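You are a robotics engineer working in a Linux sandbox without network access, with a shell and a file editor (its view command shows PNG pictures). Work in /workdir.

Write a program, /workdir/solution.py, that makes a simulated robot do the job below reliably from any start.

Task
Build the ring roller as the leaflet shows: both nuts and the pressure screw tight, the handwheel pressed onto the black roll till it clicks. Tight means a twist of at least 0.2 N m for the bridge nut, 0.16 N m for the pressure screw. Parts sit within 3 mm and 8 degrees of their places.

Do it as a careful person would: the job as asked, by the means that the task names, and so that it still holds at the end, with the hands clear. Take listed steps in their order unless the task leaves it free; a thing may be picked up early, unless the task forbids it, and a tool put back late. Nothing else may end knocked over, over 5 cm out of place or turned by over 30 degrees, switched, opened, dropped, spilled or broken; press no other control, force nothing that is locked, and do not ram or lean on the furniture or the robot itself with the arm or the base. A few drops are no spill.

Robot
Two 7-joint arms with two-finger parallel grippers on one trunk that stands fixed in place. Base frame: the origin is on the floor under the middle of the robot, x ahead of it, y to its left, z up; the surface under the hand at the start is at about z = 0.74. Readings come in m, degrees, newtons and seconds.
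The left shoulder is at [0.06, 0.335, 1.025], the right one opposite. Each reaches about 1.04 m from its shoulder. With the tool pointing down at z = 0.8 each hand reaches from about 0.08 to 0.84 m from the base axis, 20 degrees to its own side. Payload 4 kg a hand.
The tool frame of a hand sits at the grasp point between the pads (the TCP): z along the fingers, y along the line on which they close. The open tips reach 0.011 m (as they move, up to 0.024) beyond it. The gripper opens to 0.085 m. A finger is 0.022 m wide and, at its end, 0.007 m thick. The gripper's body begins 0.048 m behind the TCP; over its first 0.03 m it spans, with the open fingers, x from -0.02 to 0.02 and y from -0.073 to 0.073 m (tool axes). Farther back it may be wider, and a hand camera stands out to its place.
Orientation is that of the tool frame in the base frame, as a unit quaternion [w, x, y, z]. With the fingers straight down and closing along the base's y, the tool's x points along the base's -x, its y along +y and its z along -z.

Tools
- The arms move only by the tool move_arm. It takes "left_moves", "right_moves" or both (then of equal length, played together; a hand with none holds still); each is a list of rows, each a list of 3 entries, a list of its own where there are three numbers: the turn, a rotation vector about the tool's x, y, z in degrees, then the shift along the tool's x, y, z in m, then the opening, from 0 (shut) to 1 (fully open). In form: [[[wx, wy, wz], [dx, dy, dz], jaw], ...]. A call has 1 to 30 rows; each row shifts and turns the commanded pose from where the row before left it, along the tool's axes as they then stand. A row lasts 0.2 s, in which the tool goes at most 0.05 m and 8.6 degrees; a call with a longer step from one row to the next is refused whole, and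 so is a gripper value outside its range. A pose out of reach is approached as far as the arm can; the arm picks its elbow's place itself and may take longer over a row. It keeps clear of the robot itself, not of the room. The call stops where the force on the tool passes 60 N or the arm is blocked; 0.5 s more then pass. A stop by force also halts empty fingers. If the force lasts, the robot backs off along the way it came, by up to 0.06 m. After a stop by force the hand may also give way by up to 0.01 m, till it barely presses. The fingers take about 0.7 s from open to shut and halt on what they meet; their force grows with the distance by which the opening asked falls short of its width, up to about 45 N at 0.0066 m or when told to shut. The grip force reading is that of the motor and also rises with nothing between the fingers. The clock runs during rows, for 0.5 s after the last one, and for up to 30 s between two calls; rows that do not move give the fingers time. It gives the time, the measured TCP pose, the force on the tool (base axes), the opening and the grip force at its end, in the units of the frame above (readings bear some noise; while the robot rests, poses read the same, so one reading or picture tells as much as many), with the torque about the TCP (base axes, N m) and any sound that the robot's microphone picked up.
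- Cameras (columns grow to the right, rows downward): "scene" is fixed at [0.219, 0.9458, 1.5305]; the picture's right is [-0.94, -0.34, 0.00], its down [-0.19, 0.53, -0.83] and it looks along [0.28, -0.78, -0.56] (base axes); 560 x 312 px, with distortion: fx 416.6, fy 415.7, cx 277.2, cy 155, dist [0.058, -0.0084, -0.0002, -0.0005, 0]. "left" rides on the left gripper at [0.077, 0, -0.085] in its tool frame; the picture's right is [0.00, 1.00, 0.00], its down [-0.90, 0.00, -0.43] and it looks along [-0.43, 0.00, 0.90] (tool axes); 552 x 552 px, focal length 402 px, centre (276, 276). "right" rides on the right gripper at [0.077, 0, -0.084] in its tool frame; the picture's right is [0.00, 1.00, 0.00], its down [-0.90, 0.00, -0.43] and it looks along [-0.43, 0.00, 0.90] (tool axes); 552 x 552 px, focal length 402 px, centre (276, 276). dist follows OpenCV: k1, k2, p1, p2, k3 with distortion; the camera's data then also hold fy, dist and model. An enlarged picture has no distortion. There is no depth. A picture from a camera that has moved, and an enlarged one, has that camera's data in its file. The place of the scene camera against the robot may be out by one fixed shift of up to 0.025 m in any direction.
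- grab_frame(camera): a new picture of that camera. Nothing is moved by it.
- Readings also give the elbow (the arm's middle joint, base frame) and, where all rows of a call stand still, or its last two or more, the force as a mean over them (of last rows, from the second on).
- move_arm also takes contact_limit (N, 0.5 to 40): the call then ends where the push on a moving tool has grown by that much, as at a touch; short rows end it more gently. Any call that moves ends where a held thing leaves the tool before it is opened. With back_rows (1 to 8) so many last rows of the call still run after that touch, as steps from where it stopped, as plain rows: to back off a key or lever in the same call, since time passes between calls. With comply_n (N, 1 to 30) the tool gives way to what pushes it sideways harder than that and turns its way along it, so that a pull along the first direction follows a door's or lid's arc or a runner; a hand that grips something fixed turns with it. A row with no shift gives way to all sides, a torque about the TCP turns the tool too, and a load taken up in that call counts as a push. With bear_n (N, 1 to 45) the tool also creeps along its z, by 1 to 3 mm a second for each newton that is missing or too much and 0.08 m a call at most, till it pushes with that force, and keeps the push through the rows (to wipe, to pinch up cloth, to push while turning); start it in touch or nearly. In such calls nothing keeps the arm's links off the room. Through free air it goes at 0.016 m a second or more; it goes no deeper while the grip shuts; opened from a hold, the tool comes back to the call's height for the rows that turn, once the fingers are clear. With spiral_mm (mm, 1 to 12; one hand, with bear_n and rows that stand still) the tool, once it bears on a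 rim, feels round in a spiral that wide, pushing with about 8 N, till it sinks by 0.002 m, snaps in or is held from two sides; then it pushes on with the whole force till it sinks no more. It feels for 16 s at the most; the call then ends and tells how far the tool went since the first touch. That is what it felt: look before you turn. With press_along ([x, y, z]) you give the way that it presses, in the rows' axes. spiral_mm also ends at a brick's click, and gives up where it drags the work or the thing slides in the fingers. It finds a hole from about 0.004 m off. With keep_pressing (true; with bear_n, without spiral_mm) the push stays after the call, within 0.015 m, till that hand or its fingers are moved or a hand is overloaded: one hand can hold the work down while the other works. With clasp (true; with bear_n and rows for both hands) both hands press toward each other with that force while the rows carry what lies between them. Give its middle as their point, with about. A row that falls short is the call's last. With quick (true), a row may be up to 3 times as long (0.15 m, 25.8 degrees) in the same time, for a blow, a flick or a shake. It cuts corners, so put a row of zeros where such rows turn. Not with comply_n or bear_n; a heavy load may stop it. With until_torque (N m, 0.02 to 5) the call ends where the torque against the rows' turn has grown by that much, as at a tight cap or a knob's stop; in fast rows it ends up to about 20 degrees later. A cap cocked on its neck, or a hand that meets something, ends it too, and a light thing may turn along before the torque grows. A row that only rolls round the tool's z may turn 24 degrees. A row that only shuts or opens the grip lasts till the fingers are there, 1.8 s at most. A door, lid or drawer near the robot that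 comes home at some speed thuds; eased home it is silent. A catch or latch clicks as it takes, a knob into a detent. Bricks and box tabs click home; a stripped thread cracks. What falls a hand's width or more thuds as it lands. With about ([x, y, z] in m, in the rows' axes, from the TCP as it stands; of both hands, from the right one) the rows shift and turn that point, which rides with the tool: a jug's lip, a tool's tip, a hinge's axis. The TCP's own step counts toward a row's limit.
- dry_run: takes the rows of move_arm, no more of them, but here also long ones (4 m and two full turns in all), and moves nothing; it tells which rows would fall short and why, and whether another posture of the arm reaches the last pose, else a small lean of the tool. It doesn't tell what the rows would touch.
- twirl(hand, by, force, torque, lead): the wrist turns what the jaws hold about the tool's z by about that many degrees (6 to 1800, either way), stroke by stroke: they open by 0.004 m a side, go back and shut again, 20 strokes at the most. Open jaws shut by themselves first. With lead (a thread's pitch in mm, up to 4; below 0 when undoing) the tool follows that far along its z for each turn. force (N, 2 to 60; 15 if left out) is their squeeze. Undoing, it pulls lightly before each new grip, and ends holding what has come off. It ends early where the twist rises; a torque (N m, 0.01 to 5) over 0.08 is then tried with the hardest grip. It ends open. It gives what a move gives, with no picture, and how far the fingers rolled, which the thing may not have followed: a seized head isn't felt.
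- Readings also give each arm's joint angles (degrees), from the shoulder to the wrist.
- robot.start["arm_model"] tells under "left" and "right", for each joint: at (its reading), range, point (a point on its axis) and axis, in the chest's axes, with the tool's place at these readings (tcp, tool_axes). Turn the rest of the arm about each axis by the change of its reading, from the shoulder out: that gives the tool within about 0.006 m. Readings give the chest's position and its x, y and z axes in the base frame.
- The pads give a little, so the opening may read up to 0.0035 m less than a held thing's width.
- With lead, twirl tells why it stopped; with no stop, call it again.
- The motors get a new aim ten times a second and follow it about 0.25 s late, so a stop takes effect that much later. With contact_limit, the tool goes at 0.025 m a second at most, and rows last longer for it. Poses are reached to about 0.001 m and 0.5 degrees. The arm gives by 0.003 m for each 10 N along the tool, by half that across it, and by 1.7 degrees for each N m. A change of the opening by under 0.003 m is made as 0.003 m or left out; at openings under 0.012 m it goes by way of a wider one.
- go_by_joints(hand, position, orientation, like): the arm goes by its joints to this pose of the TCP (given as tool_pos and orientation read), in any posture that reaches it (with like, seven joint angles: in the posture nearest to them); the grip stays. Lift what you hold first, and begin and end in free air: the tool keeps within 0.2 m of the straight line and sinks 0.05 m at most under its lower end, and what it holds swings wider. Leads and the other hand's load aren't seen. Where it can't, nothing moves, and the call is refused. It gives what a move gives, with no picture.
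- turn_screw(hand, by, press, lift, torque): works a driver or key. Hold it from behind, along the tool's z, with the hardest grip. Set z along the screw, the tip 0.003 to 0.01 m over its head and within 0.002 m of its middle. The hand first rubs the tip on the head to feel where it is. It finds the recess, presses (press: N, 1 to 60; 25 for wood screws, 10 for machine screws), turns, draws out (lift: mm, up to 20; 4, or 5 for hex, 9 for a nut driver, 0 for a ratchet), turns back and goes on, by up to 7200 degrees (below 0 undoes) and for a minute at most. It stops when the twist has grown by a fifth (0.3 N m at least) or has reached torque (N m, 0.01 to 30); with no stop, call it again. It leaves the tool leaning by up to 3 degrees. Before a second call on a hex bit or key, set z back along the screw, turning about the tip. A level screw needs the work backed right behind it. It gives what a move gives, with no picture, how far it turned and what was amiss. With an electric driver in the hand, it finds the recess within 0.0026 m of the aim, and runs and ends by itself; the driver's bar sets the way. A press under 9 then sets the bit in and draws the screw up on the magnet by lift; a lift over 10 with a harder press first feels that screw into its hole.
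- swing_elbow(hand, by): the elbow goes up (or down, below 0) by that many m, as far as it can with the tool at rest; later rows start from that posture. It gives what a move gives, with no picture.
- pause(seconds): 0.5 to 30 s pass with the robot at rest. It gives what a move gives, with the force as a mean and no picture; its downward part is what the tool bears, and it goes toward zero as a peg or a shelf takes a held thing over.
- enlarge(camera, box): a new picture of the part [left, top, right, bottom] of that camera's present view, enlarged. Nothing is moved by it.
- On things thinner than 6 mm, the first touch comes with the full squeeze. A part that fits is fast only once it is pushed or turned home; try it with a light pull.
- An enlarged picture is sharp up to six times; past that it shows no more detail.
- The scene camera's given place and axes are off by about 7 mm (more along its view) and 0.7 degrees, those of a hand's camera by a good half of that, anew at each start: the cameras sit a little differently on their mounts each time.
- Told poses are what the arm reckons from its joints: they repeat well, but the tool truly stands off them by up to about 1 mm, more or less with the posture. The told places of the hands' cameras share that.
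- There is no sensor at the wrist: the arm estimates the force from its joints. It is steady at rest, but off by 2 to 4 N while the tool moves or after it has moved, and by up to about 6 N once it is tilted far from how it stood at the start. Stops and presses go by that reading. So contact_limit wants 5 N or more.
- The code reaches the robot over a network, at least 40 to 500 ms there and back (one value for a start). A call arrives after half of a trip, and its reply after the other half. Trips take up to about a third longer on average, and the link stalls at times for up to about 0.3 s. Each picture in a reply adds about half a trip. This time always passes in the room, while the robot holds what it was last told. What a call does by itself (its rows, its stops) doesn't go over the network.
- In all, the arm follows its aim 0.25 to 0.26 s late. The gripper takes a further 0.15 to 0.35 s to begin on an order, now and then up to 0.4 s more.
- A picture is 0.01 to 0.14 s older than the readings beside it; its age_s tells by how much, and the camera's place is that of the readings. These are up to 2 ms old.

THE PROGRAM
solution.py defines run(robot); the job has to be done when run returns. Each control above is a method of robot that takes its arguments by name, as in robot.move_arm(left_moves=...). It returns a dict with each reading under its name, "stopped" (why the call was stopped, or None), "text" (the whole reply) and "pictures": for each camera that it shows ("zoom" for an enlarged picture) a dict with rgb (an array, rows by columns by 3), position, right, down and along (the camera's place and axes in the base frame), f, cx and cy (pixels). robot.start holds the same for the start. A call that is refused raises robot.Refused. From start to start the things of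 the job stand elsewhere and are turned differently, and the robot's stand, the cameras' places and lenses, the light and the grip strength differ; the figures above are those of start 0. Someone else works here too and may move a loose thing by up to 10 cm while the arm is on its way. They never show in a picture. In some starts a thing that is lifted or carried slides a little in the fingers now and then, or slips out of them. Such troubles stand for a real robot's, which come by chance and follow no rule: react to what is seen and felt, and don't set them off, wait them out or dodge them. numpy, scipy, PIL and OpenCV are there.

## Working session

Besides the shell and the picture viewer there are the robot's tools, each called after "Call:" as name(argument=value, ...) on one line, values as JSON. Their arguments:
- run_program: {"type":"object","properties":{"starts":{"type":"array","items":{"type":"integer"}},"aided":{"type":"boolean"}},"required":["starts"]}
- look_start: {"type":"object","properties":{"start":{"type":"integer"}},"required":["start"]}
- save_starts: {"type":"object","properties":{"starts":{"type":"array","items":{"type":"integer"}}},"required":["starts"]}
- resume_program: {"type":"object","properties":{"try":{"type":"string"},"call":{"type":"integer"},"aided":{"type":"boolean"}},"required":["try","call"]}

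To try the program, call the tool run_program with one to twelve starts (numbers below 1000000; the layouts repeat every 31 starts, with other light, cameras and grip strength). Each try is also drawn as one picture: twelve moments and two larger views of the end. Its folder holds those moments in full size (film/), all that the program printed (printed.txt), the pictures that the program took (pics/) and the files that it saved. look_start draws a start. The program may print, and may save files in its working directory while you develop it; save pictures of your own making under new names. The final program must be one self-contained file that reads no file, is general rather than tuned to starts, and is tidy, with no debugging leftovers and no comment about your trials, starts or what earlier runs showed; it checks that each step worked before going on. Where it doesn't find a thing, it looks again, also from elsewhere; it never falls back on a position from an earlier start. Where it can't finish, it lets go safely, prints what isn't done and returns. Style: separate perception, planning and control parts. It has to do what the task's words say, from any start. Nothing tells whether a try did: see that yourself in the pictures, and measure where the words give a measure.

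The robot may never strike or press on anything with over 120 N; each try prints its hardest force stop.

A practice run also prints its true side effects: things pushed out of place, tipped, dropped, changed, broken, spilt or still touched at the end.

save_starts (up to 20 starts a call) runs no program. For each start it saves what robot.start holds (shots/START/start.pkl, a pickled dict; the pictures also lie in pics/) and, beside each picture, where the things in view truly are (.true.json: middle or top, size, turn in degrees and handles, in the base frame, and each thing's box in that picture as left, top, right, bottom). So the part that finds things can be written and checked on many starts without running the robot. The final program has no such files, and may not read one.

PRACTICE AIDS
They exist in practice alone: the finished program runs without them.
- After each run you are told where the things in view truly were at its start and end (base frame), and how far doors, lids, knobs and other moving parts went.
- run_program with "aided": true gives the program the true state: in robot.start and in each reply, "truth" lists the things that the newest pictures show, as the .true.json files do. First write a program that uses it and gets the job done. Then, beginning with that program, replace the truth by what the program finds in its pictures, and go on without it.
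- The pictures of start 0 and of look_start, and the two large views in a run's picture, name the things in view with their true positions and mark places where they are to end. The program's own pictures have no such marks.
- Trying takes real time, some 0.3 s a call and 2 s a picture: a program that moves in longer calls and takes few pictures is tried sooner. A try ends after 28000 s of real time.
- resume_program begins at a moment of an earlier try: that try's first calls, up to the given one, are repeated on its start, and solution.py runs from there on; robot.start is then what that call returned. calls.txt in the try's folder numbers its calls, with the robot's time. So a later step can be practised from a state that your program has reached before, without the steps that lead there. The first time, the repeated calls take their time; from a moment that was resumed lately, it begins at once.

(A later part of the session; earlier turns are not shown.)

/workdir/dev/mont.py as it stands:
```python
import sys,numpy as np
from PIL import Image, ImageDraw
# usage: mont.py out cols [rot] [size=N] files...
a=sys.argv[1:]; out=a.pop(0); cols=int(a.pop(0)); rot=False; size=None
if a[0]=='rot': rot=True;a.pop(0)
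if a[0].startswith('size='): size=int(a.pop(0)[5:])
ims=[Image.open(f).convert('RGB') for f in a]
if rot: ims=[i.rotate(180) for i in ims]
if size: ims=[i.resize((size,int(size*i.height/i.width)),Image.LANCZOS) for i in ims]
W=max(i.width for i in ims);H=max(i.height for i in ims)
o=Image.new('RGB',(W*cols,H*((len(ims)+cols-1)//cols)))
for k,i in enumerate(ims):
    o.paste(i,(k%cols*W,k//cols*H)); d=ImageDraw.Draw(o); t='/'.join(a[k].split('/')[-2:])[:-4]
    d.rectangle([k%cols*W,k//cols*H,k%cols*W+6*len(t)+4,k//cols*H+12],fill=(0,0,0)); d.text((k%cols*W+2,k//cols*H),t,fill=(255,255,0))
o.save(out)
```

```bash
cd /workdir; cat dev/fitshape.py; cat dev/t5.py; cat dev/t6.py; cat dev/base0.py; cat dev/lay2.py; cat shots/0/pics/000_scene.true.json | head -c 3000
```

```text
exec(open('/workdir/dev/lib0.py').read())
from scipy.spatial import cKDTree
def fit_shape(fn,P,views,poses,fixed=(),reaches=(3,2,1.5,1,0.7,0.5,0.4,0.4),shared=False,pg=(5,0.01)):
    P=dict(P); keys=[k for k in P if k not in fixed]; poses=list(poses); n=len(keys)
    for reach in reaches:
        sh=fn(P); alt=[fn({**P,k:P[k]+0.02}) for k in keys]
        A=[];b=[];W=[]
        for i,(v,po) in enumerate(zip(views,poses)):
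            pts,px,nr=v.edges(sh,po); piv=apply(po,sh.middle); sc=v.scale(piv)
            off,cl=v.match(px,nr,max(reach*MM*sc,1.8))
            J=np.zeros((len(pts),n+6*len(views)))
            eye=apply(inverse(po),v.eye)
            p0,d0=sh.outline(eye); _,ix=cKDTree(p0).query(pts); d0=d0[ix]
            for k,s2 in enumerate(alt):
                p2,d2=s2.outline(eye); dist,ix=cKDTree(p2).query(pts)
                q=p2[ix]; dd=d2[ix]; q=q+dd*np.sum((pts-q)*dd,1)[:,None]
                col=np.sum((v.project(apply(po,q))-px)*nr,1)/sc/0.02/MM
                col[(np.linalg.norm(q-pts,axis=1)>0.06*MM)]=0
                J[:,k]=col*MM
            w=apply(po,pts); lo=apply(inverse(v.camera),w)
            sl=np.c_[nr,-np.sum(nr*lo[:,:2],1)/lo[:,2]]; sl=(sl*v.f/lo[:,2:])@v.camera[:3,:3].T/sc
            j=0 if shared else i
            J[:,n+6*j:n+6*j+6]=np.c_[np.cross(w-piv,sl),sl]
            A.append(J);b.append(off/sc);W.append(cl)
        A=np.vstack(A);b=np.concatenate(b);W=np.concatenate(W);x=np.zeros(A.shape[1])
        reg=np.r_[np.ones(n)/2**2,np.tile(1/np.r_[np.radians(pg[0])*np.ones(3),np.ones(3)*pg[1]]**2,len(views))]
        for sp in(1,.6,.4,.3):
            w=W/(1+((b-A@x)/(sp*reach*MM))**2)**2/(reach*MM)**2
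            H=(A.T*w)@A+np.diag(reg); x=np.linalg.solve(H,(A.T*w)@b)
        for k,kk in enumerate(keys): P[kk]+=x[k]
        for i in range(len(views)):
            j=0 if shared else i
            s=x[n+6*j:n+6*j+6]; piv=apply(poses[i],sh.middle)
            poses[i]=shift(*(piv+s[3:]))@pose_of(rotation_of(s[:3]))@shift(*-piv)@poses[i]
    sd=np.sqrt(np.diag(np.linalg.inv(H)))[:n]
    print(' '.join(f'{k}={P[k]:.2f}({s:.2f})' for k,s in zip(keys,sd)))
    sh=fn(P)
    print('  scores',[round(edge_score(sh,p,[v]),2) for v,p in zip(views,poses)])
    for p in poses: print('  ',p[:3,3],p[:3,2],np.degrees(np.arctan2(p[1,0],p[0,0])).round(2))
    return P,poses
def calib(shape,pose,views,cal=np.eye(4),reaches=(6,4,3,2,1,0.7)):
    for reach in reaches:
        obs=[]
        for v in views:
            v.camera=v.told@cal; pts,px,nr=v.edges(shape,pose); sc=v.scale(pose[:3,3])
            off,cl=v.match(px,nr,max(reach*MM*sc,1.8)); obs.append((v,pts,px+off[:,None]*nr,nr,np.sqrt(cl)/sc/MM))
        def res(x):
            c=cal@small_motion(x[:6]);p=pose@small_motion(x[6:12])
            return np.concatenate([np.sum((v.pixels(apply(inverse(v.told@c@small_motion(x[12+6*i:18+6*i]))@p,pts))-q)*nr,1)*w for i,(v,pts,q,nr,w) in enumerate(obs)]+[x[12:]/np.tile([.001]*3+[.0004]*3,len(views))*0.3]+[x[:6]*20])
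        x=least_squares(res,np.zeros(12+6*len(views)),loss='cauchy',f_scale=reach*.4,x_scale=0.001,max_nfev=8).x
        cal=cal@small_motion(x[:6]);pose=pose@small_motion(x[6:12])
    for v in views: v.camera=v.told@cal
    print('cal',np.degrees(vector_of(cal)),cal[:3,3]*1000,'pose',pose[:3,3],pose[:3,2],'slack',x[12:].reshape(-1,6)*1000)
    return cal,pose
exec(open('/workdir/dev/lib0.py').read())
log,am=pickle.load(open('/workdir/runs/007_start0/log.pkl','rb'))
class K:
    def __init__(s,m):
        s.at=np.radians(m['at']); s.p=np.array(m['point'])+[0,0,1.0248]; s.a=unit(m['axis']); s.T=pose_of(np.array(m['tool_axes']).T,np.array(m['tcp'])+[0,0,1.0248])
    def fk(s,q):
        M=np.eye(4);P=[];A=[]
        for i in range(7):
            P.append(apply(M,s.p[i]));A.append(M[:3,:3]@s.a[i])
            R=rotation_of(s.a[i]*(q[i]-s.at[i])); M=M@pose_of(R,s.p[i]-R@s.p[i])
        T=M@s.T;P=np.array(P);A=np.array(A)
        return T,np.r_[A.T,np.cross(A,T[:3,3]-P).T],P
k=K(am['right'])
def rp(d):
    q=d['right_orientation'];return pose_of(Rotation.from_quat(q[1:]+q[:1]).as_matrix(),d['right_tool_pos'])
prev=None
for tag,h,d in log:
    if h!='right':continue
    q=np.radians(d['right_joint angles']);T,J,P=k.fk(q)
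    line=f"{tag:6s} {np.degrees(q).round(0)} fkerr {distance(T,rp(d))*1000:.1f} el {np.linalg.norm(P[3]-d['right_elbow'])*1000:.1f}"
    if tag=='cart':
        qq=np.radians(prev['right_joint angles']);A,B=rp(prev),rp(d)
        for s_ in np.linspace(0,1,61)[1:]:
            G=blend(A,B,s_)
            for it in range(2):
                T,J,P=k.fk(qq);e=np.r_[vector_of(G@inverse(T)),G[:3,3]-T[:3,3]]
                qq=qq+J.T@np.linalg.solve(J@J.T+1e-4*np.eye(6),e)
        line+=f"  pinv diff {np.degrees(qq-q).round(0)} dt {d['t']-prev['t']:.1f}"
    print(line);prev=d
exec(open('/workdir/dev/lib0.py').read())
def chroma(rgb):
    L=np.log(cv2.GaussianBlur(rgb.astype(np.float32),(0,0),1.0)+8)
    return np.dstack([L[...,0]-L[...,1],L[...,1]-L[...,2],L.mean(2)])
sh={'bearing block':(block(block_P),.01),'bridge nut':(nut(nut_P),.011),'pressure yoke':(yoke(yoke_P),.014),'bridge plate':(plate(plate_P),.008)}
ims=[]
for s in range(31):
    d=pickle.load(open(f'/workdir/shots/{s}/start.pkl','rb'));F=true_frame(s)
    for c in('left','right'):
        v=View(d['pictures'][c]);C=chroma(v.rgb)
        g=np.stack(np.meshgrid(np.arange(552),np.arange(552)),-1)
        L=apply(inverse(F),v.at_height(g,.75)); ok=(g[...,1]<330)
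        wood=ok&(abs(L[...,0])<.42)&(L[...,1]>-.18)&(L[...,1]<.12)
        if wood.sum()<3000: print(s,c,'nowood');continue
        w=np.median(C[wood],0)
        out=f'{s} {c[0]} wood {w.round(2)} b99 {np.percentile((C[wood]-w)[:,1],[50,90]).round(2)}'
        tab=ok&(abs(L[...,0])<.42)&(L[...,1]>-.235)&(L[...,1]<-.2)
        if tab.sum()>500: out+=f' table {(np.median(C[tab],0)-w).round(2)}'
        fr=cv2.erode(v.silhouette(frame(frame_P),F).astype(np.uint8),np.ones((9,9)))>0
        if (fr&ok).sum()>500: out+=f' frame {(np.median(C[fr&ok],0)-w).round(2)}'
        done=set()
        for t in json.load(open(f'/workdir/shots/{s}/pics/000_{c}.true.json'))['things']:
            l,tp,r,b=t['box']
            if b>335 or tp<1 or l<1 or r>550 or t['name'] in done or t['name'] not in('bearing block','bridge plate','drive roll','idler roll','pressure yoke'):continue
            done.add(t['name']);cx,cy,hw,hh=(l+r)//2,(tp+b)//2,(r-l)//5,(b-tp)//5
            out+=f" {t['name'][-5:]} {(np.median(C[cy-hh:cy+hh,cx-hw:cx+hw].reshape(-1,3),0)-w).round(2)}"
        if s%2==0: print(out)
        if (s,c) in[(2,'left'),(9,'left'),(6,'left'),(14,'left'),(20,'left'),(27,'left'),(26,'left'),(16,'left')]:
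            ims+= [v.rgb[::-1,::-1], np.clip((C[...,1:2]-w[1])*400+60,0,255).astype(np.uint8).repeat(3,2)[::-1,::-1]]
sheet([cv2.resize(i,(414,414),interpolation=cv2.INTER_AREA) for i in ims],4,rot=False)
import numpy as np, math, pickle, os, sys, json
from scipy.spatial.transform import Rotation as Rot
from PIL import Image
np.set_printoptions(precision=4, suppress=True, linewidth=200)
def q2R(q): return Rot.from_quat([q[1],q[2],q[3],q[0]]).as_matrix()
def R2q(R):
    q=Rot.from_matrix(R).as_quat(); return [float(q[3]),float(q[0]),float(q[1]),float(q[2])]
def rz(d): return Rot.from_euler('z',d,degrees=True).as_matrix()
def ry(d): return Rot.from_euler('y',d,degrees=True).as_matrix()
def rx(d): return Rot.from_euler('x',d,degrees=True).as_matrix()
DOWN=np.diag([-1.,1,-1])
class Bot:
    def __init__(s,robot):
        s.r=robot; s.last=robot.start; s.jaw={'left':1.,'right':1.}; s.n=0
    def pose(s,h): return np.array(s.last[h+'_tool_pos']), q2R(s.last[h+'_orientation'])
    def call(s,name,**k):
        r=getattr(s.r,name)(**k)
        if 'left_tool_pos' in r: s.last=r
        return r
    def rows(s,p0,R0,p,R,jaw,step=0.04,ang=8):
        rv=Rot.from_matrix(R0.T@R).as_rotvec()
        n=max(1,int(np.ceil(np.linalg.norm(p-p0)/step)),int(np.ceil(np.degrees(np.linalg.norm(rv))/ang)))
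        out=[];Rc=R0
        for i in range(n):
            out.append([list(map(float,np.degrees(rv/n))),list(map(float,Rc.T@(p-p0)/n)),jaw])
            Rc=Rc@Rot.from_rotvec(rv/n).as_matrix()
        return out
    def go(s,h,p,R=None,jaw=None,step=0.04,**k):
        p0,R0=s.pose(h); p=np.array(p,float)
        if R is None: R=R0
        if jaw is not None: s.jaw[h]=jaw
        rows=s.rows(p0,R0,p,R,s.jaw[h],step)
        for i in range(0,len(rows),30):
            r=s.call('move_arm',**{h+'_moves':rows[i:i+30]},**k)
            if r['stopped']: print('stopped',r['stopped']);break
        p1,R1=s.pose(h)
        print('go',h,p,'err',(p1-p)*1000,np.degrees(Rot.from_matrix(R@R1.T).as_rotvec()),'F',r[h+'_contact_force'],'t',r['t'],list(r.get('pictures',{})))
        return r
    def snap(s,cam,name,box=None):
        r=s.call('grab_frame',camera=cam) if box is None else s.call('enlarge',camera=cam,box=box)
        pic=list(r['pictures'].values())[0]
        Image.fromarray(pic['rgb']).save(name+'.png')
        pickle.dump((pic,{k:v for k,v in s.last.items() if k!='pictures'},r.get('truth')),open(name+'.pkl','wb'))
        return pic
CAMP=np.array([0.077,0,-0.085]); CAMA=np.array([-0.431,0,0.902])
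def view(b,h,target,R,dist,name,half=None,full=True):
    target=np.array(target,float)
    p=target-R@(CAMP+CAMA*dist)
    b.go(h,p,R)
    if full: b.snap(h,name+'_f')
    if half:
        w=max(46,half*402/dist)
        b.snap(h,name,[int(276-w),int(276-w),int(276+w),int(276+w)])
import json,pickle,numpy as np
rows={}
for s in range(31):
    th={}
    for c in ['scene','left','right']:
        for t in json.load(open(f'shots/{s}/pics/000_{c}.true.json'))['things']:
            th[(t['name'],tuple(t['centre']))]=t
    st=[t for t in th.values() if t['name'] in('screw stand','handwheel','roller frame')]
    off={'screw stand':(0.194,-0.096),'handwheel':(0.370,-0.090),'roller frame':(0,0)}
    t=sorted(st,key=lambda t:t['name']!='roller frame')[0]
    a=np.radians(t['yaw']);R=np.array([[np.cos(a),-np.sin(a)],[np.sin(a),np.cos(a)]])
    o=np.array(t['centre'][:2])-R@np.array(off[t['name']])
    rows.setdefault('frame',[]).append(f"{s}: {o.round(3)} yaw {t['yaw']} n={len(th)}")
    for k,t2 in sorted(th.items()):
        l=R.T@(np.array(t2['centre'][:2])-o)
        if t2['name'] in('bearing block','bridge nut') and t2['tilt']==0 and t2['foot_top_z'][0]==0.75: continue
        if t2['name'] in ('idler roll','drive roll','handwheel','screw stand','roller frame'):
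            rows.setdefault(t2['name'],[]).append(f"({l[0]:.3f},{l[1]:.3f},{t2['yaw']-t['yaw']:.0f})"); continue
        rows.setdefault(t2['name'],[]).append(f"{s}: {t2['centre']} loc {l.round(3)} yaw {t2['yaw']} tilt {t2['tilt']} {t2['foot_top_z']}")
for k,v in rows.items():
    print('==',k)
    print((' ' if k in ('idler roll','drive roll','handwheel','screw stand','roller frame') else '\n').join(v))
{"time_s": 0.0, "things": [{"name": "bearing block", "centre": [0.701, -0.031, 0.76], "size": [0.03, 0.019, 0.02], "yaw": 165.0, "tilt": 0, "foot_top_z": [0.75, 0.77], "box": [238, 153, 249, 164]}, {"name": "bearing block", "centre": [0.482, 0.045, 0.76], "size": [0.03, 0.019, 0.02], "yaw": 115.0, "tilt": 0, "foot_top_z": [0.75, 0.77], "box": [298, 181, 306, 193]}, {"name": "bearing block", "centre": [0.764, 0.094, 0.749], "size": [0.03, 0.019, 0.02], "yaw": 109.0, "tilt": 90, "foot_top_z": [0.74, 0.759], "box": [203, 174, 212, 186]}, {"name": "bearing block", "centre": [0.618, 0.092, 0.76], "size": [0.03, 0.019, 0.02], "yaw": 11.0, "tilt": 0, "foot_top_z": [0.75, 0.77], "box": [247, 182, 258, 192]}, {"name": "bearing block", "centre": [0.687, 0.132, 0.76], "size": [0.03, 0.019, 0.02], "yaw": -90.0, "tilt": 0, "foot_top_z": [0.75, 0.77], "box": [220, 184, 230, 197]}, {"name": "bearing block", "centre": [0.531, 0.065, 0.76], "size": [0.03, 0.019, 0.02], "yaw": 121.0, "tilt": 0, "foot_top_z": [0.75, 0.77], "box": [280, 181, 288, 194]}, {"name": "idler roll", "centre": [0.659, -0.352, 0.774], "size": [0.038, 0.038, 0.084], "yaw": -90.0, "tilt": 90, "foot_top_z": [0.753, 0.795], "box": [286, 106, 300, 117]}, {"name": "idler roll", "centre": [0.659, -0.432, 0.774], "size": [0.038, 0.038, 0.084], "yaw": -90.0, "tilt": 90, "foot_top_z": [0.753, 0.795], "box": [288, 96, 306, 108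]}, {"name": "drive roll", "centre": [0.65, -0.512, 0.774], "size": [0.038, 0.038, 0.102], "yaw": -90.0, "tilt": 90, "foot_top_z": [0.753, 0.795], "box": [291, 90, 316, 98]}, {"name": "pressure yoke", "centre": [0.406, 0.027, 0.76], "size": [0.03, 0.079, 0.028], "yaw": -112.0, "tilt": 9, "foot_top_z": [0.74, 0.78], "box": [315, 176, 344, 201]}, {"name": "bridge plate", "centre": [0.434, 0.167, 0.758], "size": [0.058, 0.082, 0.016], "yaw": 93.0, "tilt": 0, "foot_top_z": [0.75, 0.766], "box": [288, 209, 323, 231]}, {"name": "bridge nut", "centre": [0.575, 0.262, 0.761], "size": [0.027, 0.027, 0.022], "yaw": 17.0, "tilt": 0, "foot_top_z": [0.75, 0.772], "box": [237, 223, 247, 234]}, {"name": "bridge nut", "centre": [0.526, 0.195, 0.761], "size": [0.027, 0.027, 0.022], "yaw": -27.0, "tilt": 0, "foot_top_z": [0.75, 0.772], "box": [264, 210, 275, 222]}, {"name": "handwheel", "centre": [0.51, -0.527, 0.779], "size": [0.058, 0.058, 0.03], "yaw": -90.0, "tilt": 90, "foot_top_z": [0.749, 0.809], "box": [334, 89, 343, 104]}, {"name": "screw stand", "centre": [0.504, -0.351, 0.763], "size": [0.044, 0.044, 0.026], "yaw": -90.0, "tilt": 0, "foot_top_z": [0.75, 0.776], "box": [321, 114, 336, 128]}, {"name": "roller frame", "centre": [0.6, -0.157, 0.813], "size": [0.19, 0.116, 0.126], "yaw": -90.0, "tilt": 0, "foot_top_z": [0.75, 0.876], "box": [259, 112, 311, 165]}]}
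```

View /workdir/start0/pics/000_scene.png

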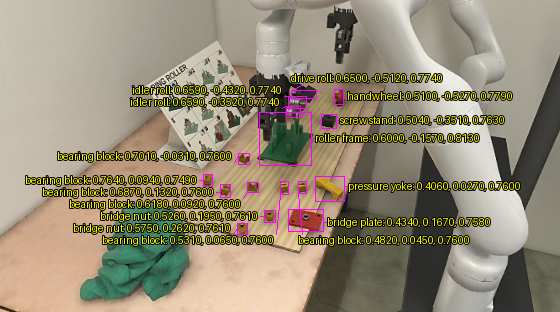

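```bash
cd /workdir; python3 dev/mont.py dev/m.png 3 rot size=420 shots/0/pics/000_left.png shots/0/pics/000_right.png shots/9/pics/000_left.png shots/9/pics/000_right.png shots/20/pics/000_left.png shots/20/pics/000_right.png; ls runs runs/005_start0 runs/006_start0
```

```text
runs:
003_start0
004_start0
005_start0
006_start0
007_start0

runs/005_start0:
blk2_a.pkl
blk2_a.png
blk2_b.pkl
blk2_b.png
blk2_top.pkl
blk2_top.png
blk3_top.pkl
blk3_top.png
blk_a.pkl
blk_a.png
blk_b.pkl
blk_b.png
blk_top.pkl
blk_top.png
calls.txt
drv_side.pkl
drv_side.png
drv_top.pkl
drv_top.png
film
film.png
fr_45.pkl
fr_45.png
fr_45_f.pkl
fr_45_f.png
fr_90.pkl
fr_90.png
fr_90_f.pkl
fr_90_f.png
fr_front.pkl
fr_front.png
fr_front_a.pkl
fr_front_a.png
fr_front_b.pkl
fr_front_b.png
fr_front_c.pkl
fr_front_c.png
fr_front_f.pkl
fr_front_f.png
fr_top.pkl
fr_top.png
fr_top_f.pkl
fr_top_f.png
idl_top.pkl
idl_top.png
nut_a.pkl
nut_a.png
nut_b.pkl
nut_b.png
nut_top.pkl
nut_top.png
pics
plate_a.pkl
plate_a.png
plate_b.pkl
plate_b.png
plate_top.pkl
plate_top.png
printed.txt
rside2_f.pkl
rside2_f.png
rside_f.pkl
rside_f.png
solution.py
stand.pkl
stand.png
whl_back.pkl
whl_back.png
whl_front.pkl
whl_front.png
whl_top.pkl
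whl_top.png
yoke_a.pkl
yoke_a.png
yoke_b.pkl
yoke_b.png
yoke_top.pkl
yoke_top.png

runs/006_start0:
calls.txt
drv_a.pkl
drv_a.png
drv_b.pkl
drv_b.png
drv_c.pkl
drv_c.png
film
film.png
grip0.pkl
grip0.png
grip0_c.pkl
grip0_c.png
grip0_full.pkl
grip0_full.png
grip135.pkl
grip135.png
grip180.pkl
grip180.png
grip45.pkl
grip45.png
grip90.pkl
grip90.png
grip90_c.pkl
grip90_c.png
grip90_full.pkl
grip90_full.png
idl_c.pkl
idl_c.png
own0.pkl
own0.png
own10.pkl
own10.png
own100.pkl
own100.png
own25.pkl
own25.png
own30.pkl
own30.png
own50.pkl
own50.png
own75.pkl
own75.png
pics
printed.txt
scr_a.pkl
scr_a.png
scr_b.pkl
scr_b.png
solution.py
whl_back.pkl
whl_back.png
whl_side.pkl
whl_side.png
```

View /workdir/dev/m.png

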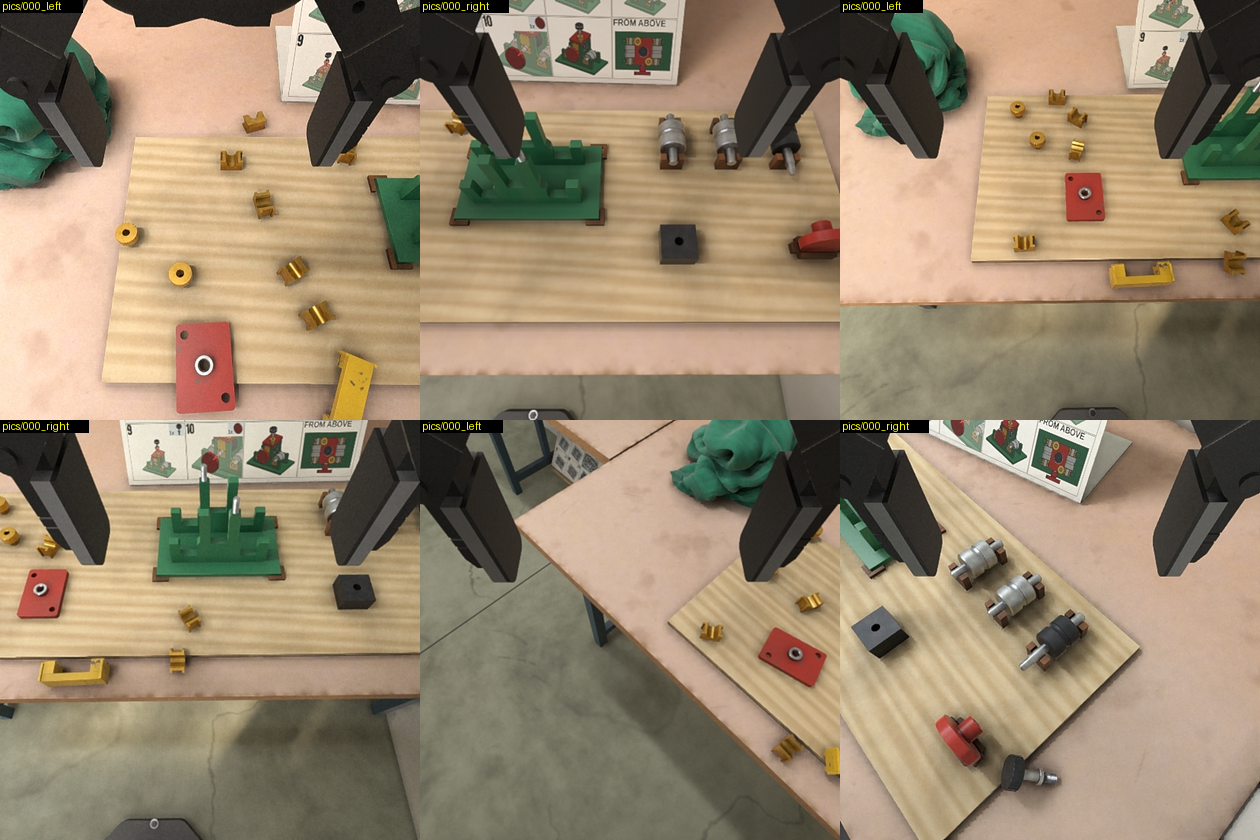

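```bash
cd /workdir; sed -i "s/l,tp,r,b=t\['box'\]/if 'box' not in t: continue\n            l,tp,r,b=t['box']/" dev/t6.py; python3 dev/t6.py
```

```text
0 l wood [0.15 0.27 5.13] b99 [0.   0.08] table [ 0.02 -0.14  0.02] frame [-0.77  0.09 -0.91] block [ 0.2   0.72 -0.76] plate [ 0.38 -0.19 -0.34]
0 r wood [0.15 0.27 5.02] b99 [0.   0.05] table [ 0.02 -0.13  0.21] frame [-0.69  0.07 -0.87]
2 l wood [0.14 0.27 4.95] b99 [0.   0.12] table [ 0.02 -0.14  0.16] frame [-0.8  0.1 -0.9] block [ 0.17  0.64 -0.49]  yoke [ 0.08  0.88 -0.31] plate [ 0.49 -0.16 -0.55]
2 r wood [0.1  0.23 5.07] b99 [0.   0.06] table [ 0.03 -0.13  0.2 ] frame [-0.67  0.06 -0.66] block [ 0.18  0.65 -0.47]
4 l wood [0.14 0.25 5.06] b99 [0.   0.11] table [ 0.02 -0.13  0.14] frame [-0.82  0.11 -0.81] block [ 0.19  0.65 -0.8 ]  yoke [ 0.08  0.87 -0.19] plate [ 0.6  -0.13 -0.56]
4 r wood [0.1  0.25 5.25] b99 [0.   0.07] table [ 0.02 -0.13  0.12] frame [-0.71  0.07 -0.69] block [ 0.2   0.7  -0.65]
6 l wood [0.14 0.27 5.18] b99 [0.   0.05] table [ 0.01 -0.12  0.1 ]
6 r wood [0.07 0.22 5.12] b99 [0.   0.06] table [ 0.02 -0.12  0.13] frame [-0.75  0.09 -0.61]  yoke [ 0.04  0.34 -0.01]
8 l wood [0.14 0.25 5.01] b99 [0.   0.09] table [ 0.02 -0.14  0.16] frame [-0.78  0.09 -0.94] block [ 0.19  0.68 -0.7 ] plate [ 0.56 -0.17 -0.6 ]
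8 r wood [0.14 0.21 5.16] b99 [0.   0.06] frame [-0.65  0.06 -0.72]  roll [-0.12 -0.22 -0.03]
10 l wood [0.16 0.3  5.29] b99 [0.   0.07] table [ 0.02 -0.13  0.03] frame [-0.73  0.1  -0.98] block [ 0.17  0.59 -0.71] plate [ 0.68 -0.14 -0.6 ]
10 r wood [0.16 0.3  5.13] b99 [0.   0.06] table [ 0.02 -0.13  0.18] frame [-0.68  0.07 -0.9 ]  yoke [ 0.08  0.79 -0.18]
12 left nowood
12 r wood [0.12 0.27 4.93] b99 [0.   0.05] table [ 0.01 -0.14  0.12] frame [-0.7   0.05 -0.8 ] block [ 0.17  0.63 -0.59]  yoke [ 0.07  0.81 -0.18]
14 l wood [0.19 0.29 5.32] b99 [0.   0.08] table [ 0.   -0.12  0.06] frame [-0.73  0.1  -0.89] block [ 0.19  0.65 -0.86]
14 r wood [0.11 0.25 5.38] b99 [0.   0.03] table [-0.03 -0.13  0.09]
16 l wood [0.13 0.27 4.95] b99 [0.   0.04] table [ 0.01 -0.15  0.24] block [ 0.19  0.64 -0.85]
16 r wood [0.2  0.31 5.05] b99 [0.   0.06] table [ 0.02 -0.14  0.13] frame [-0.7   0.07 -0.76] block [ 0.14  0.56 -0.37]
18 l wood [0.2  0.3  5.15] b99 [0.   0.04] table [ 0.02 -0.12  0.15] block [ 0.1   0.52 -0.24]  yoke [ 0.07  0.78 -0.19] plate [ 0.74 -0.12 -0.5 ]
18 r wood [0.18 0.33 5.18] b99 [0.   0.04] table [ 0.02 -0.13  0.08]
20 l wood [0.14 0.25 5.08] b99 [0.   0.04] table [ 0.01 -0.12  0.06] block [ 0.17  0.63 -0.88] plate [ 0.74 -0.1  -0.67]
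20 r wood [0.1  0.22 5.13] b99 [0.   0.04] table [ 0.02 -0.11  0.06]  roll [-0.11 -0.21 -1.  ]
22 l wood [0.16 0.27 4.9 ] b99 [0.  0.1] table [ 0.02 -0.13  0.09] frame [-0.79  0.08 -0.86] block [ 0.17  0.65 -0.98] plate [ 0.7  -0.15 -0.55]
22 r wood [0.13 0.29 4.9 ] b99 [0.   0.04] table [ 0.02 -0.13  0.15] frame [-0.72  0.05 -0.64] block [ 0.18  0.6  -0.36]  yoke [ 0.07  0.79 -0.11]
24 l wood [0.12 0.28 5.11] b99 [0.   0.48] table [ 0.01 -0.14  0.1 ] block [ 0.11  0.48 -0.51]
24 r wood [0.12 0.27 5.02] b99 [0.   0.04] table [ 0.01 -0.13  0.16] block [ 0.13  0.48 -0.3 ]
26 l wood [0.2  0.29 5.19] b99 [0.  0.1] table [ 0.03 -0.12 -0.1 ] frame [-0.82  0.11 -0.81] block [ 0.16  0.62 -0.73]  yoke [ 0.07  0.68 -0.22] plate [ 0.27 -0.21 -0.13]
26 r wood [0.16 0.29 5.25] b99 [0.   0.03] table [ 0.03 -0.12 -0.02]
28 left nowood
28 r wood [0.1  0.28 4.91] b99 [0.   0.08] table [ 0.02 -0.14  0.13] frame [-0.71  0.06 -0.75] block [ 0.11  0.51 -0.32]
30 l wood [0.14 0.27 5.02] b99 [0.   0.09] table [ 0.02 -0.13  0.06] frame [-0.8   0.09 -0.9 ] block [ 0.21  0.7  -1.11] plate [ 0.7  -0.15 -0.58]
30 r wood [0.13 0.27 5.09] b99 [0.   0.05] table [ 0.02 -0.12 -0.  ] frame [-0.76  0.08 -0.64] block [ 0.17  0.6  -0.34]  yoke [ 0.08  0.78 -0.18]
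```

View /workdir/dev/m1.png

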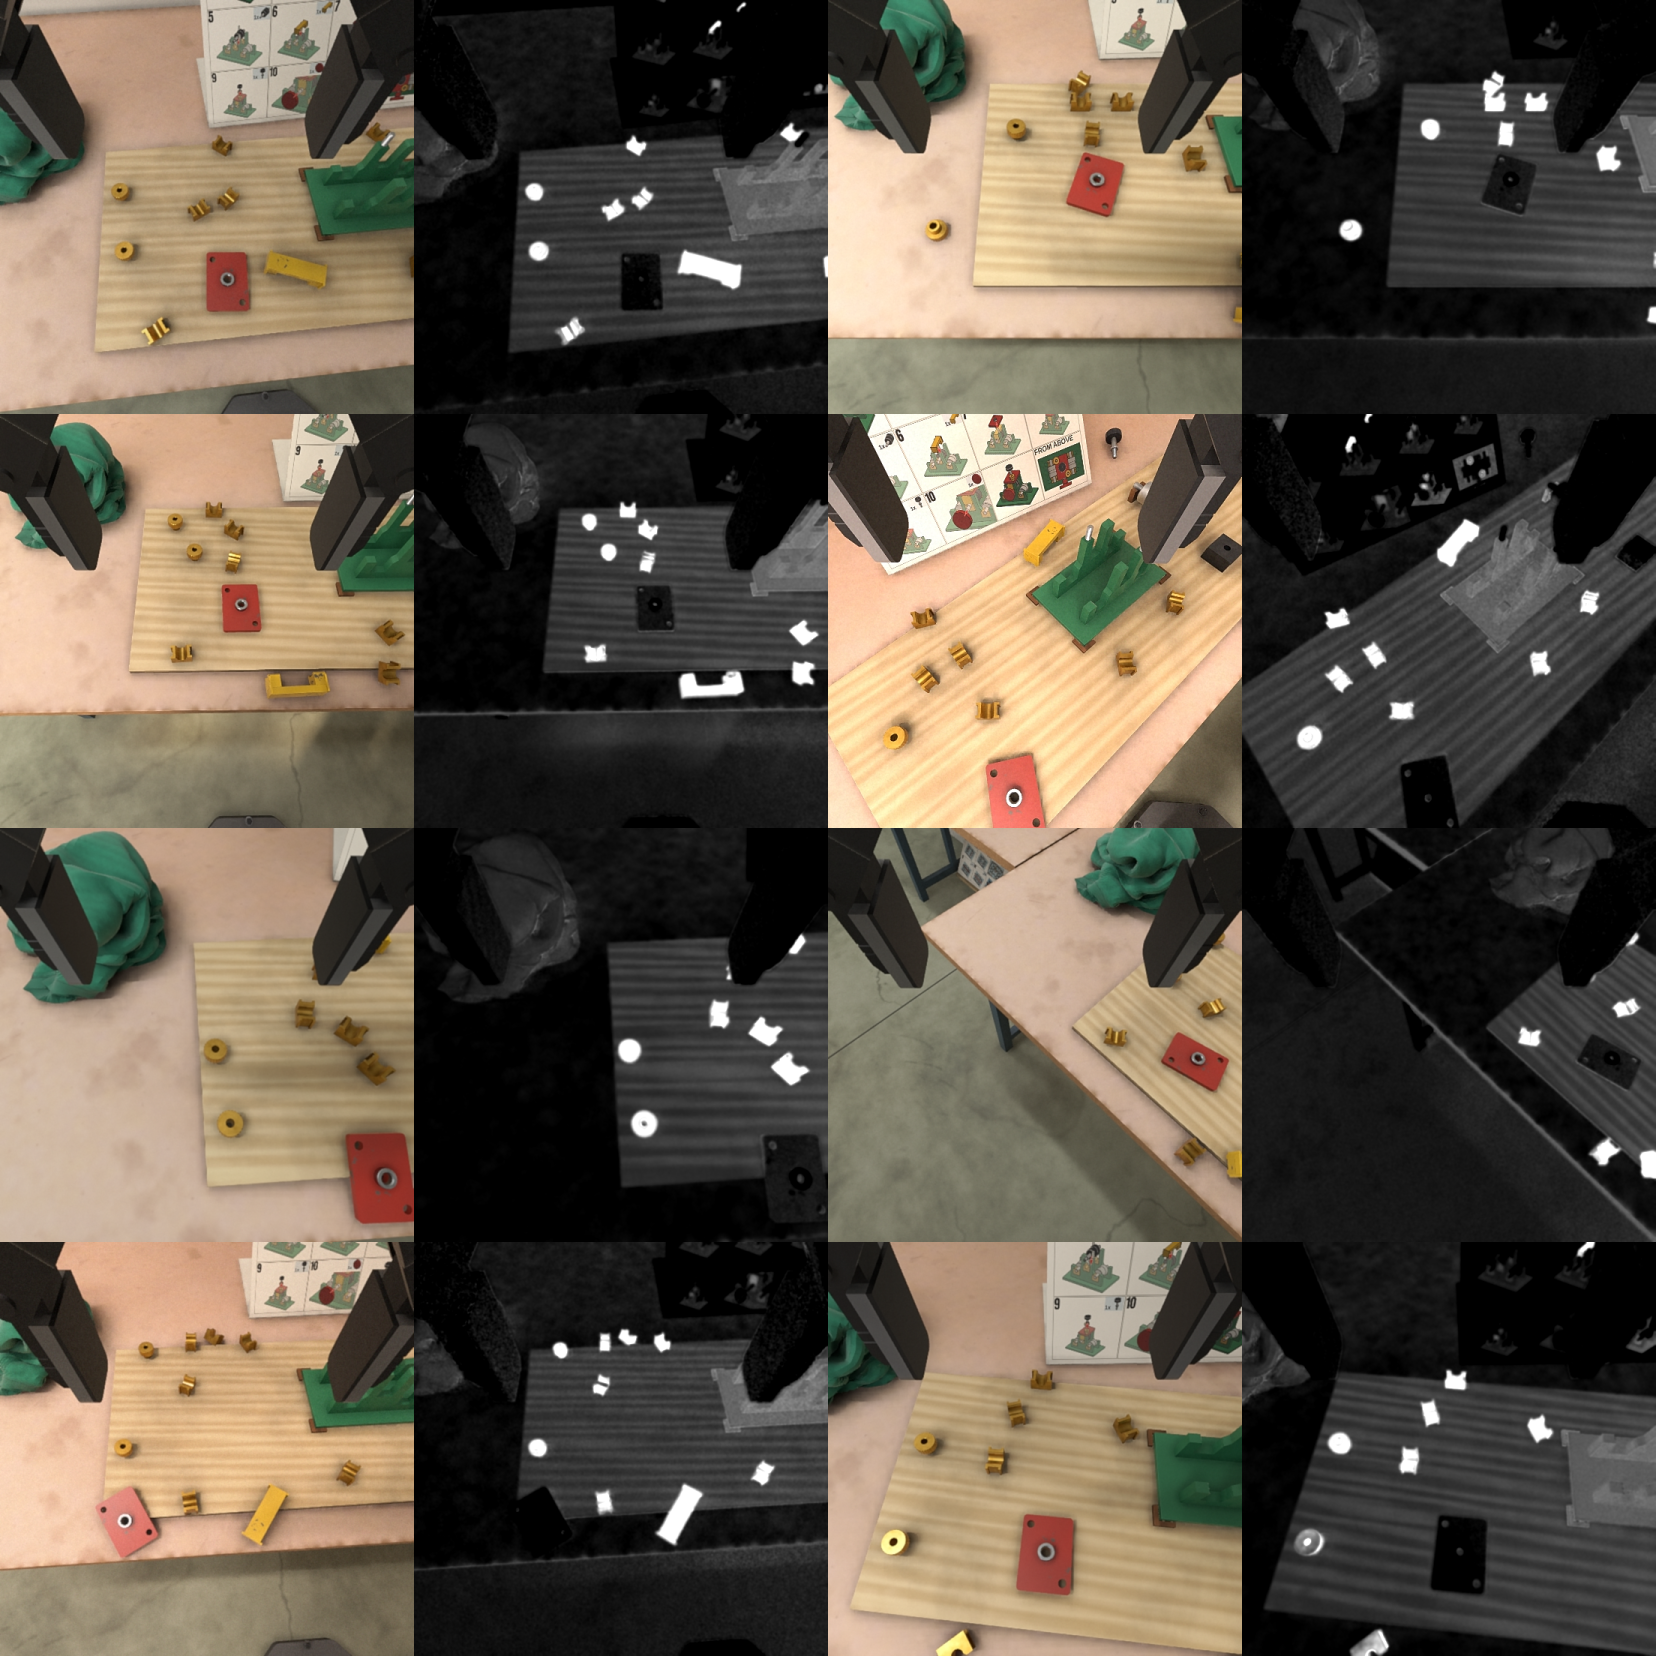

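```bash
cd /workdir; python3 dev/mont.py dev/m.png 3 rot size=500 runs/005_start0/nut_top.png runs/005_start0/nut_a.png runs/005_start0/nut_b.png runs/005_start0/yoke_top.png runs/005_start0/yoke_a.png runs/005_start0/yoke_b.png; cat dev/t3.py | head -60; cat dev/t4.py | head -60
```

```text
exec(open('/workdir/dev/fitshape.py').read())
R5='/workdir/runs/005_start0/';R6='/workdir/runs/006_start0/'
calR=pickle.load(open('/workdir/dev/cal0_right.pkl','rb'))
plate_P.update(t=8,rb=9.4,rh=4.45)
vs=[load(R5+n+'.pkl') for n in['plate_top','plate_a','plate_b']]
calL,p=calib(plate(plate_P),shift(.434,.167,.75)@turn(Z,93),vs,shift(0,0,-.008),reaches=(4,3,2,1,.7))
pickle.dump(calL,open('/workdir/dev/cal0_left.pkl','wb'))
def go(fn,P,names,pose,fixed,cal,**k):
    vs=[load(n+'.pkl') for n in names]
    for v in vs: v.camera=v.told@cal
    sh=fn(P)
    p=fit_pose(sh,pose,vs,np.array([3,3,2,2,1.5,1])*MM,give=(3,.006))[0]
    P,ps=fit_shape(fn,P,vs,[p]*len(vs),fixed,shared=True,reaches=(2,1.5,1,1,.8))
    P,ps=fit_shape(fn,P,vs,ps,fixed,pg=(.1,.00005),reaches=(.8,.6,.5,.4))
    return [overlay(v,[(fn(P),p)]) for v,p in zip(vs,ps)]
ims=[]
go(nut,nut_P,[R5+n for n in['nut_top','nut_a','nut_b']],shift(.526,.195,.75),['h'],calL)
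yoke_P.update(zb=18,zf=2)
go(yoke,yoke_P,[R5+n for n in['yoke_top','yoke_a','yoke_b']],shift(.406,.027,.76)@turn(Z,-112)@turn(X,9)@shift(0,0,-.014),['zf'],calL)
ims+=go(drive,drive_P,[R6+n for n in['drv_a','drv_b','drv_c']],shift(.659,-.512,.774)@turn(Y,-90),[],calR)
ims+=go(idler,idler_P,[R5+'idl_top',R6+'idl_c'],shift(.659,-.352,.774)@turn(Y,-90),[],calR)
ims+=go(screw,screw_P,[R6+n for n in['scr_a','scr_b']],shift(.729,-.5,.758)@turn(Z,-3)@turn(Y,92)@shift(0,0,-.0285),['h'],calR)
ims+=go(wheel,wheel_P,[R5+'whl_top',R5+'whl_front',R6+'whl_side',R6+'whl_back'],shift(.51,-.527,.779)@turn(Y,90)@shift(0,0,-.015),[],calR)
ims+=go(stand,stand_P,[R5+'stand'],shift(.504,-.351,.75),['w'],calR)
sheet([cv2.resize(i,(420,420),interpolation=cv2.INTER_AREA) for i in ims],4,'/workdir/dev/m2.png')
exec(open('/workdir/dev/lib0.py').read())
ims=[]
for s in [2,23,27,14,9,3]:
    d=pickle.load(open(f'/workdir/shots/{s}/start.pkl','rb'))
    ims.append(rectify(d['pictures']['scene'],true_frame(s)))
sheet(ims,2,rot=False)
R5='/workdir/runs/005_start0/'
calR=pickle.load(open('/workdir/dev/cal0_right.pkl','rb'))
F=true_frame(0)
v=load('/workdir/runs/003_start0/leaf.pkl'); v.camera=v.told@calR
print('leaflet foot',apply(inverse(F),v.at_height([[93,135],[464,142]],.74)))
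for px in ([91,403],[460,402]):
    r=inverse(F)[:3,:3]@v.ray(px); e=apply(inverse(F),v.eye)
    for xx in(.165,-.165): print('top',e+r*(xx-e[0])/r[0])
v=load(R5+'rside_f.pkl'); v.camera=v.told@calR
print('board',apply(inverse(F),v.at_height(551-np.array([[404,167],[461,513],[100,166],[100,516]]),.75)))
v=load('/workdir/runs/006_start0/drv_b.pkl'); v.camera=v.told@calR
print('cradle foot',apply(inverse(F),v.at_height(551-np.array([[130,945-552],[391,945-552]]),.75)))
for z in(.772,.774,.776,.778): print('cradle top',z,apply(inverse(F),v.at_height(551-np.array([[123,758-552],[401,758-552],[127,719-552]]),z)).ravel())
v=load('/workdir/runs/006_start0/drv_a.pkl'); v.camera=v.told@calR
print('back cradle top',apply(inverse(F),v.at_height(551-np.array([[1311-1104,95],[1446-1104,95]]),.776)))
v=load(R5+'whl_top.pkl'); v.camera=v.told@calR
print('wheel cradle',apply(inverse(F),v.at_height(551-np.array([[146,795-552],[367,930-552]]),.762)))
v=load('/workdir/runs/006_start0/whl_back.pkl'); v.camera=v.told@calR
print('wheel cradle foot',apply(inverse(F),v.at_height(551-np.array([[1488-1104,1023-552],[1553-1104,1011-552]]),.75)))
for z in (.758,.76,.762,.764):print('wheel cradle top',z,apply(inverse(F),v.at_height(551-np.array([[1492-1104,975-552],[1559-1104,972-552]]),z)).ravel())
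v=load(R5+'fr_top.pkl'); v.camera=v.told@calR
print('stops',apply(inverse(F),v.at_height(551-np.array([[401,100],[460,100],[460,155]]),.755)))
```

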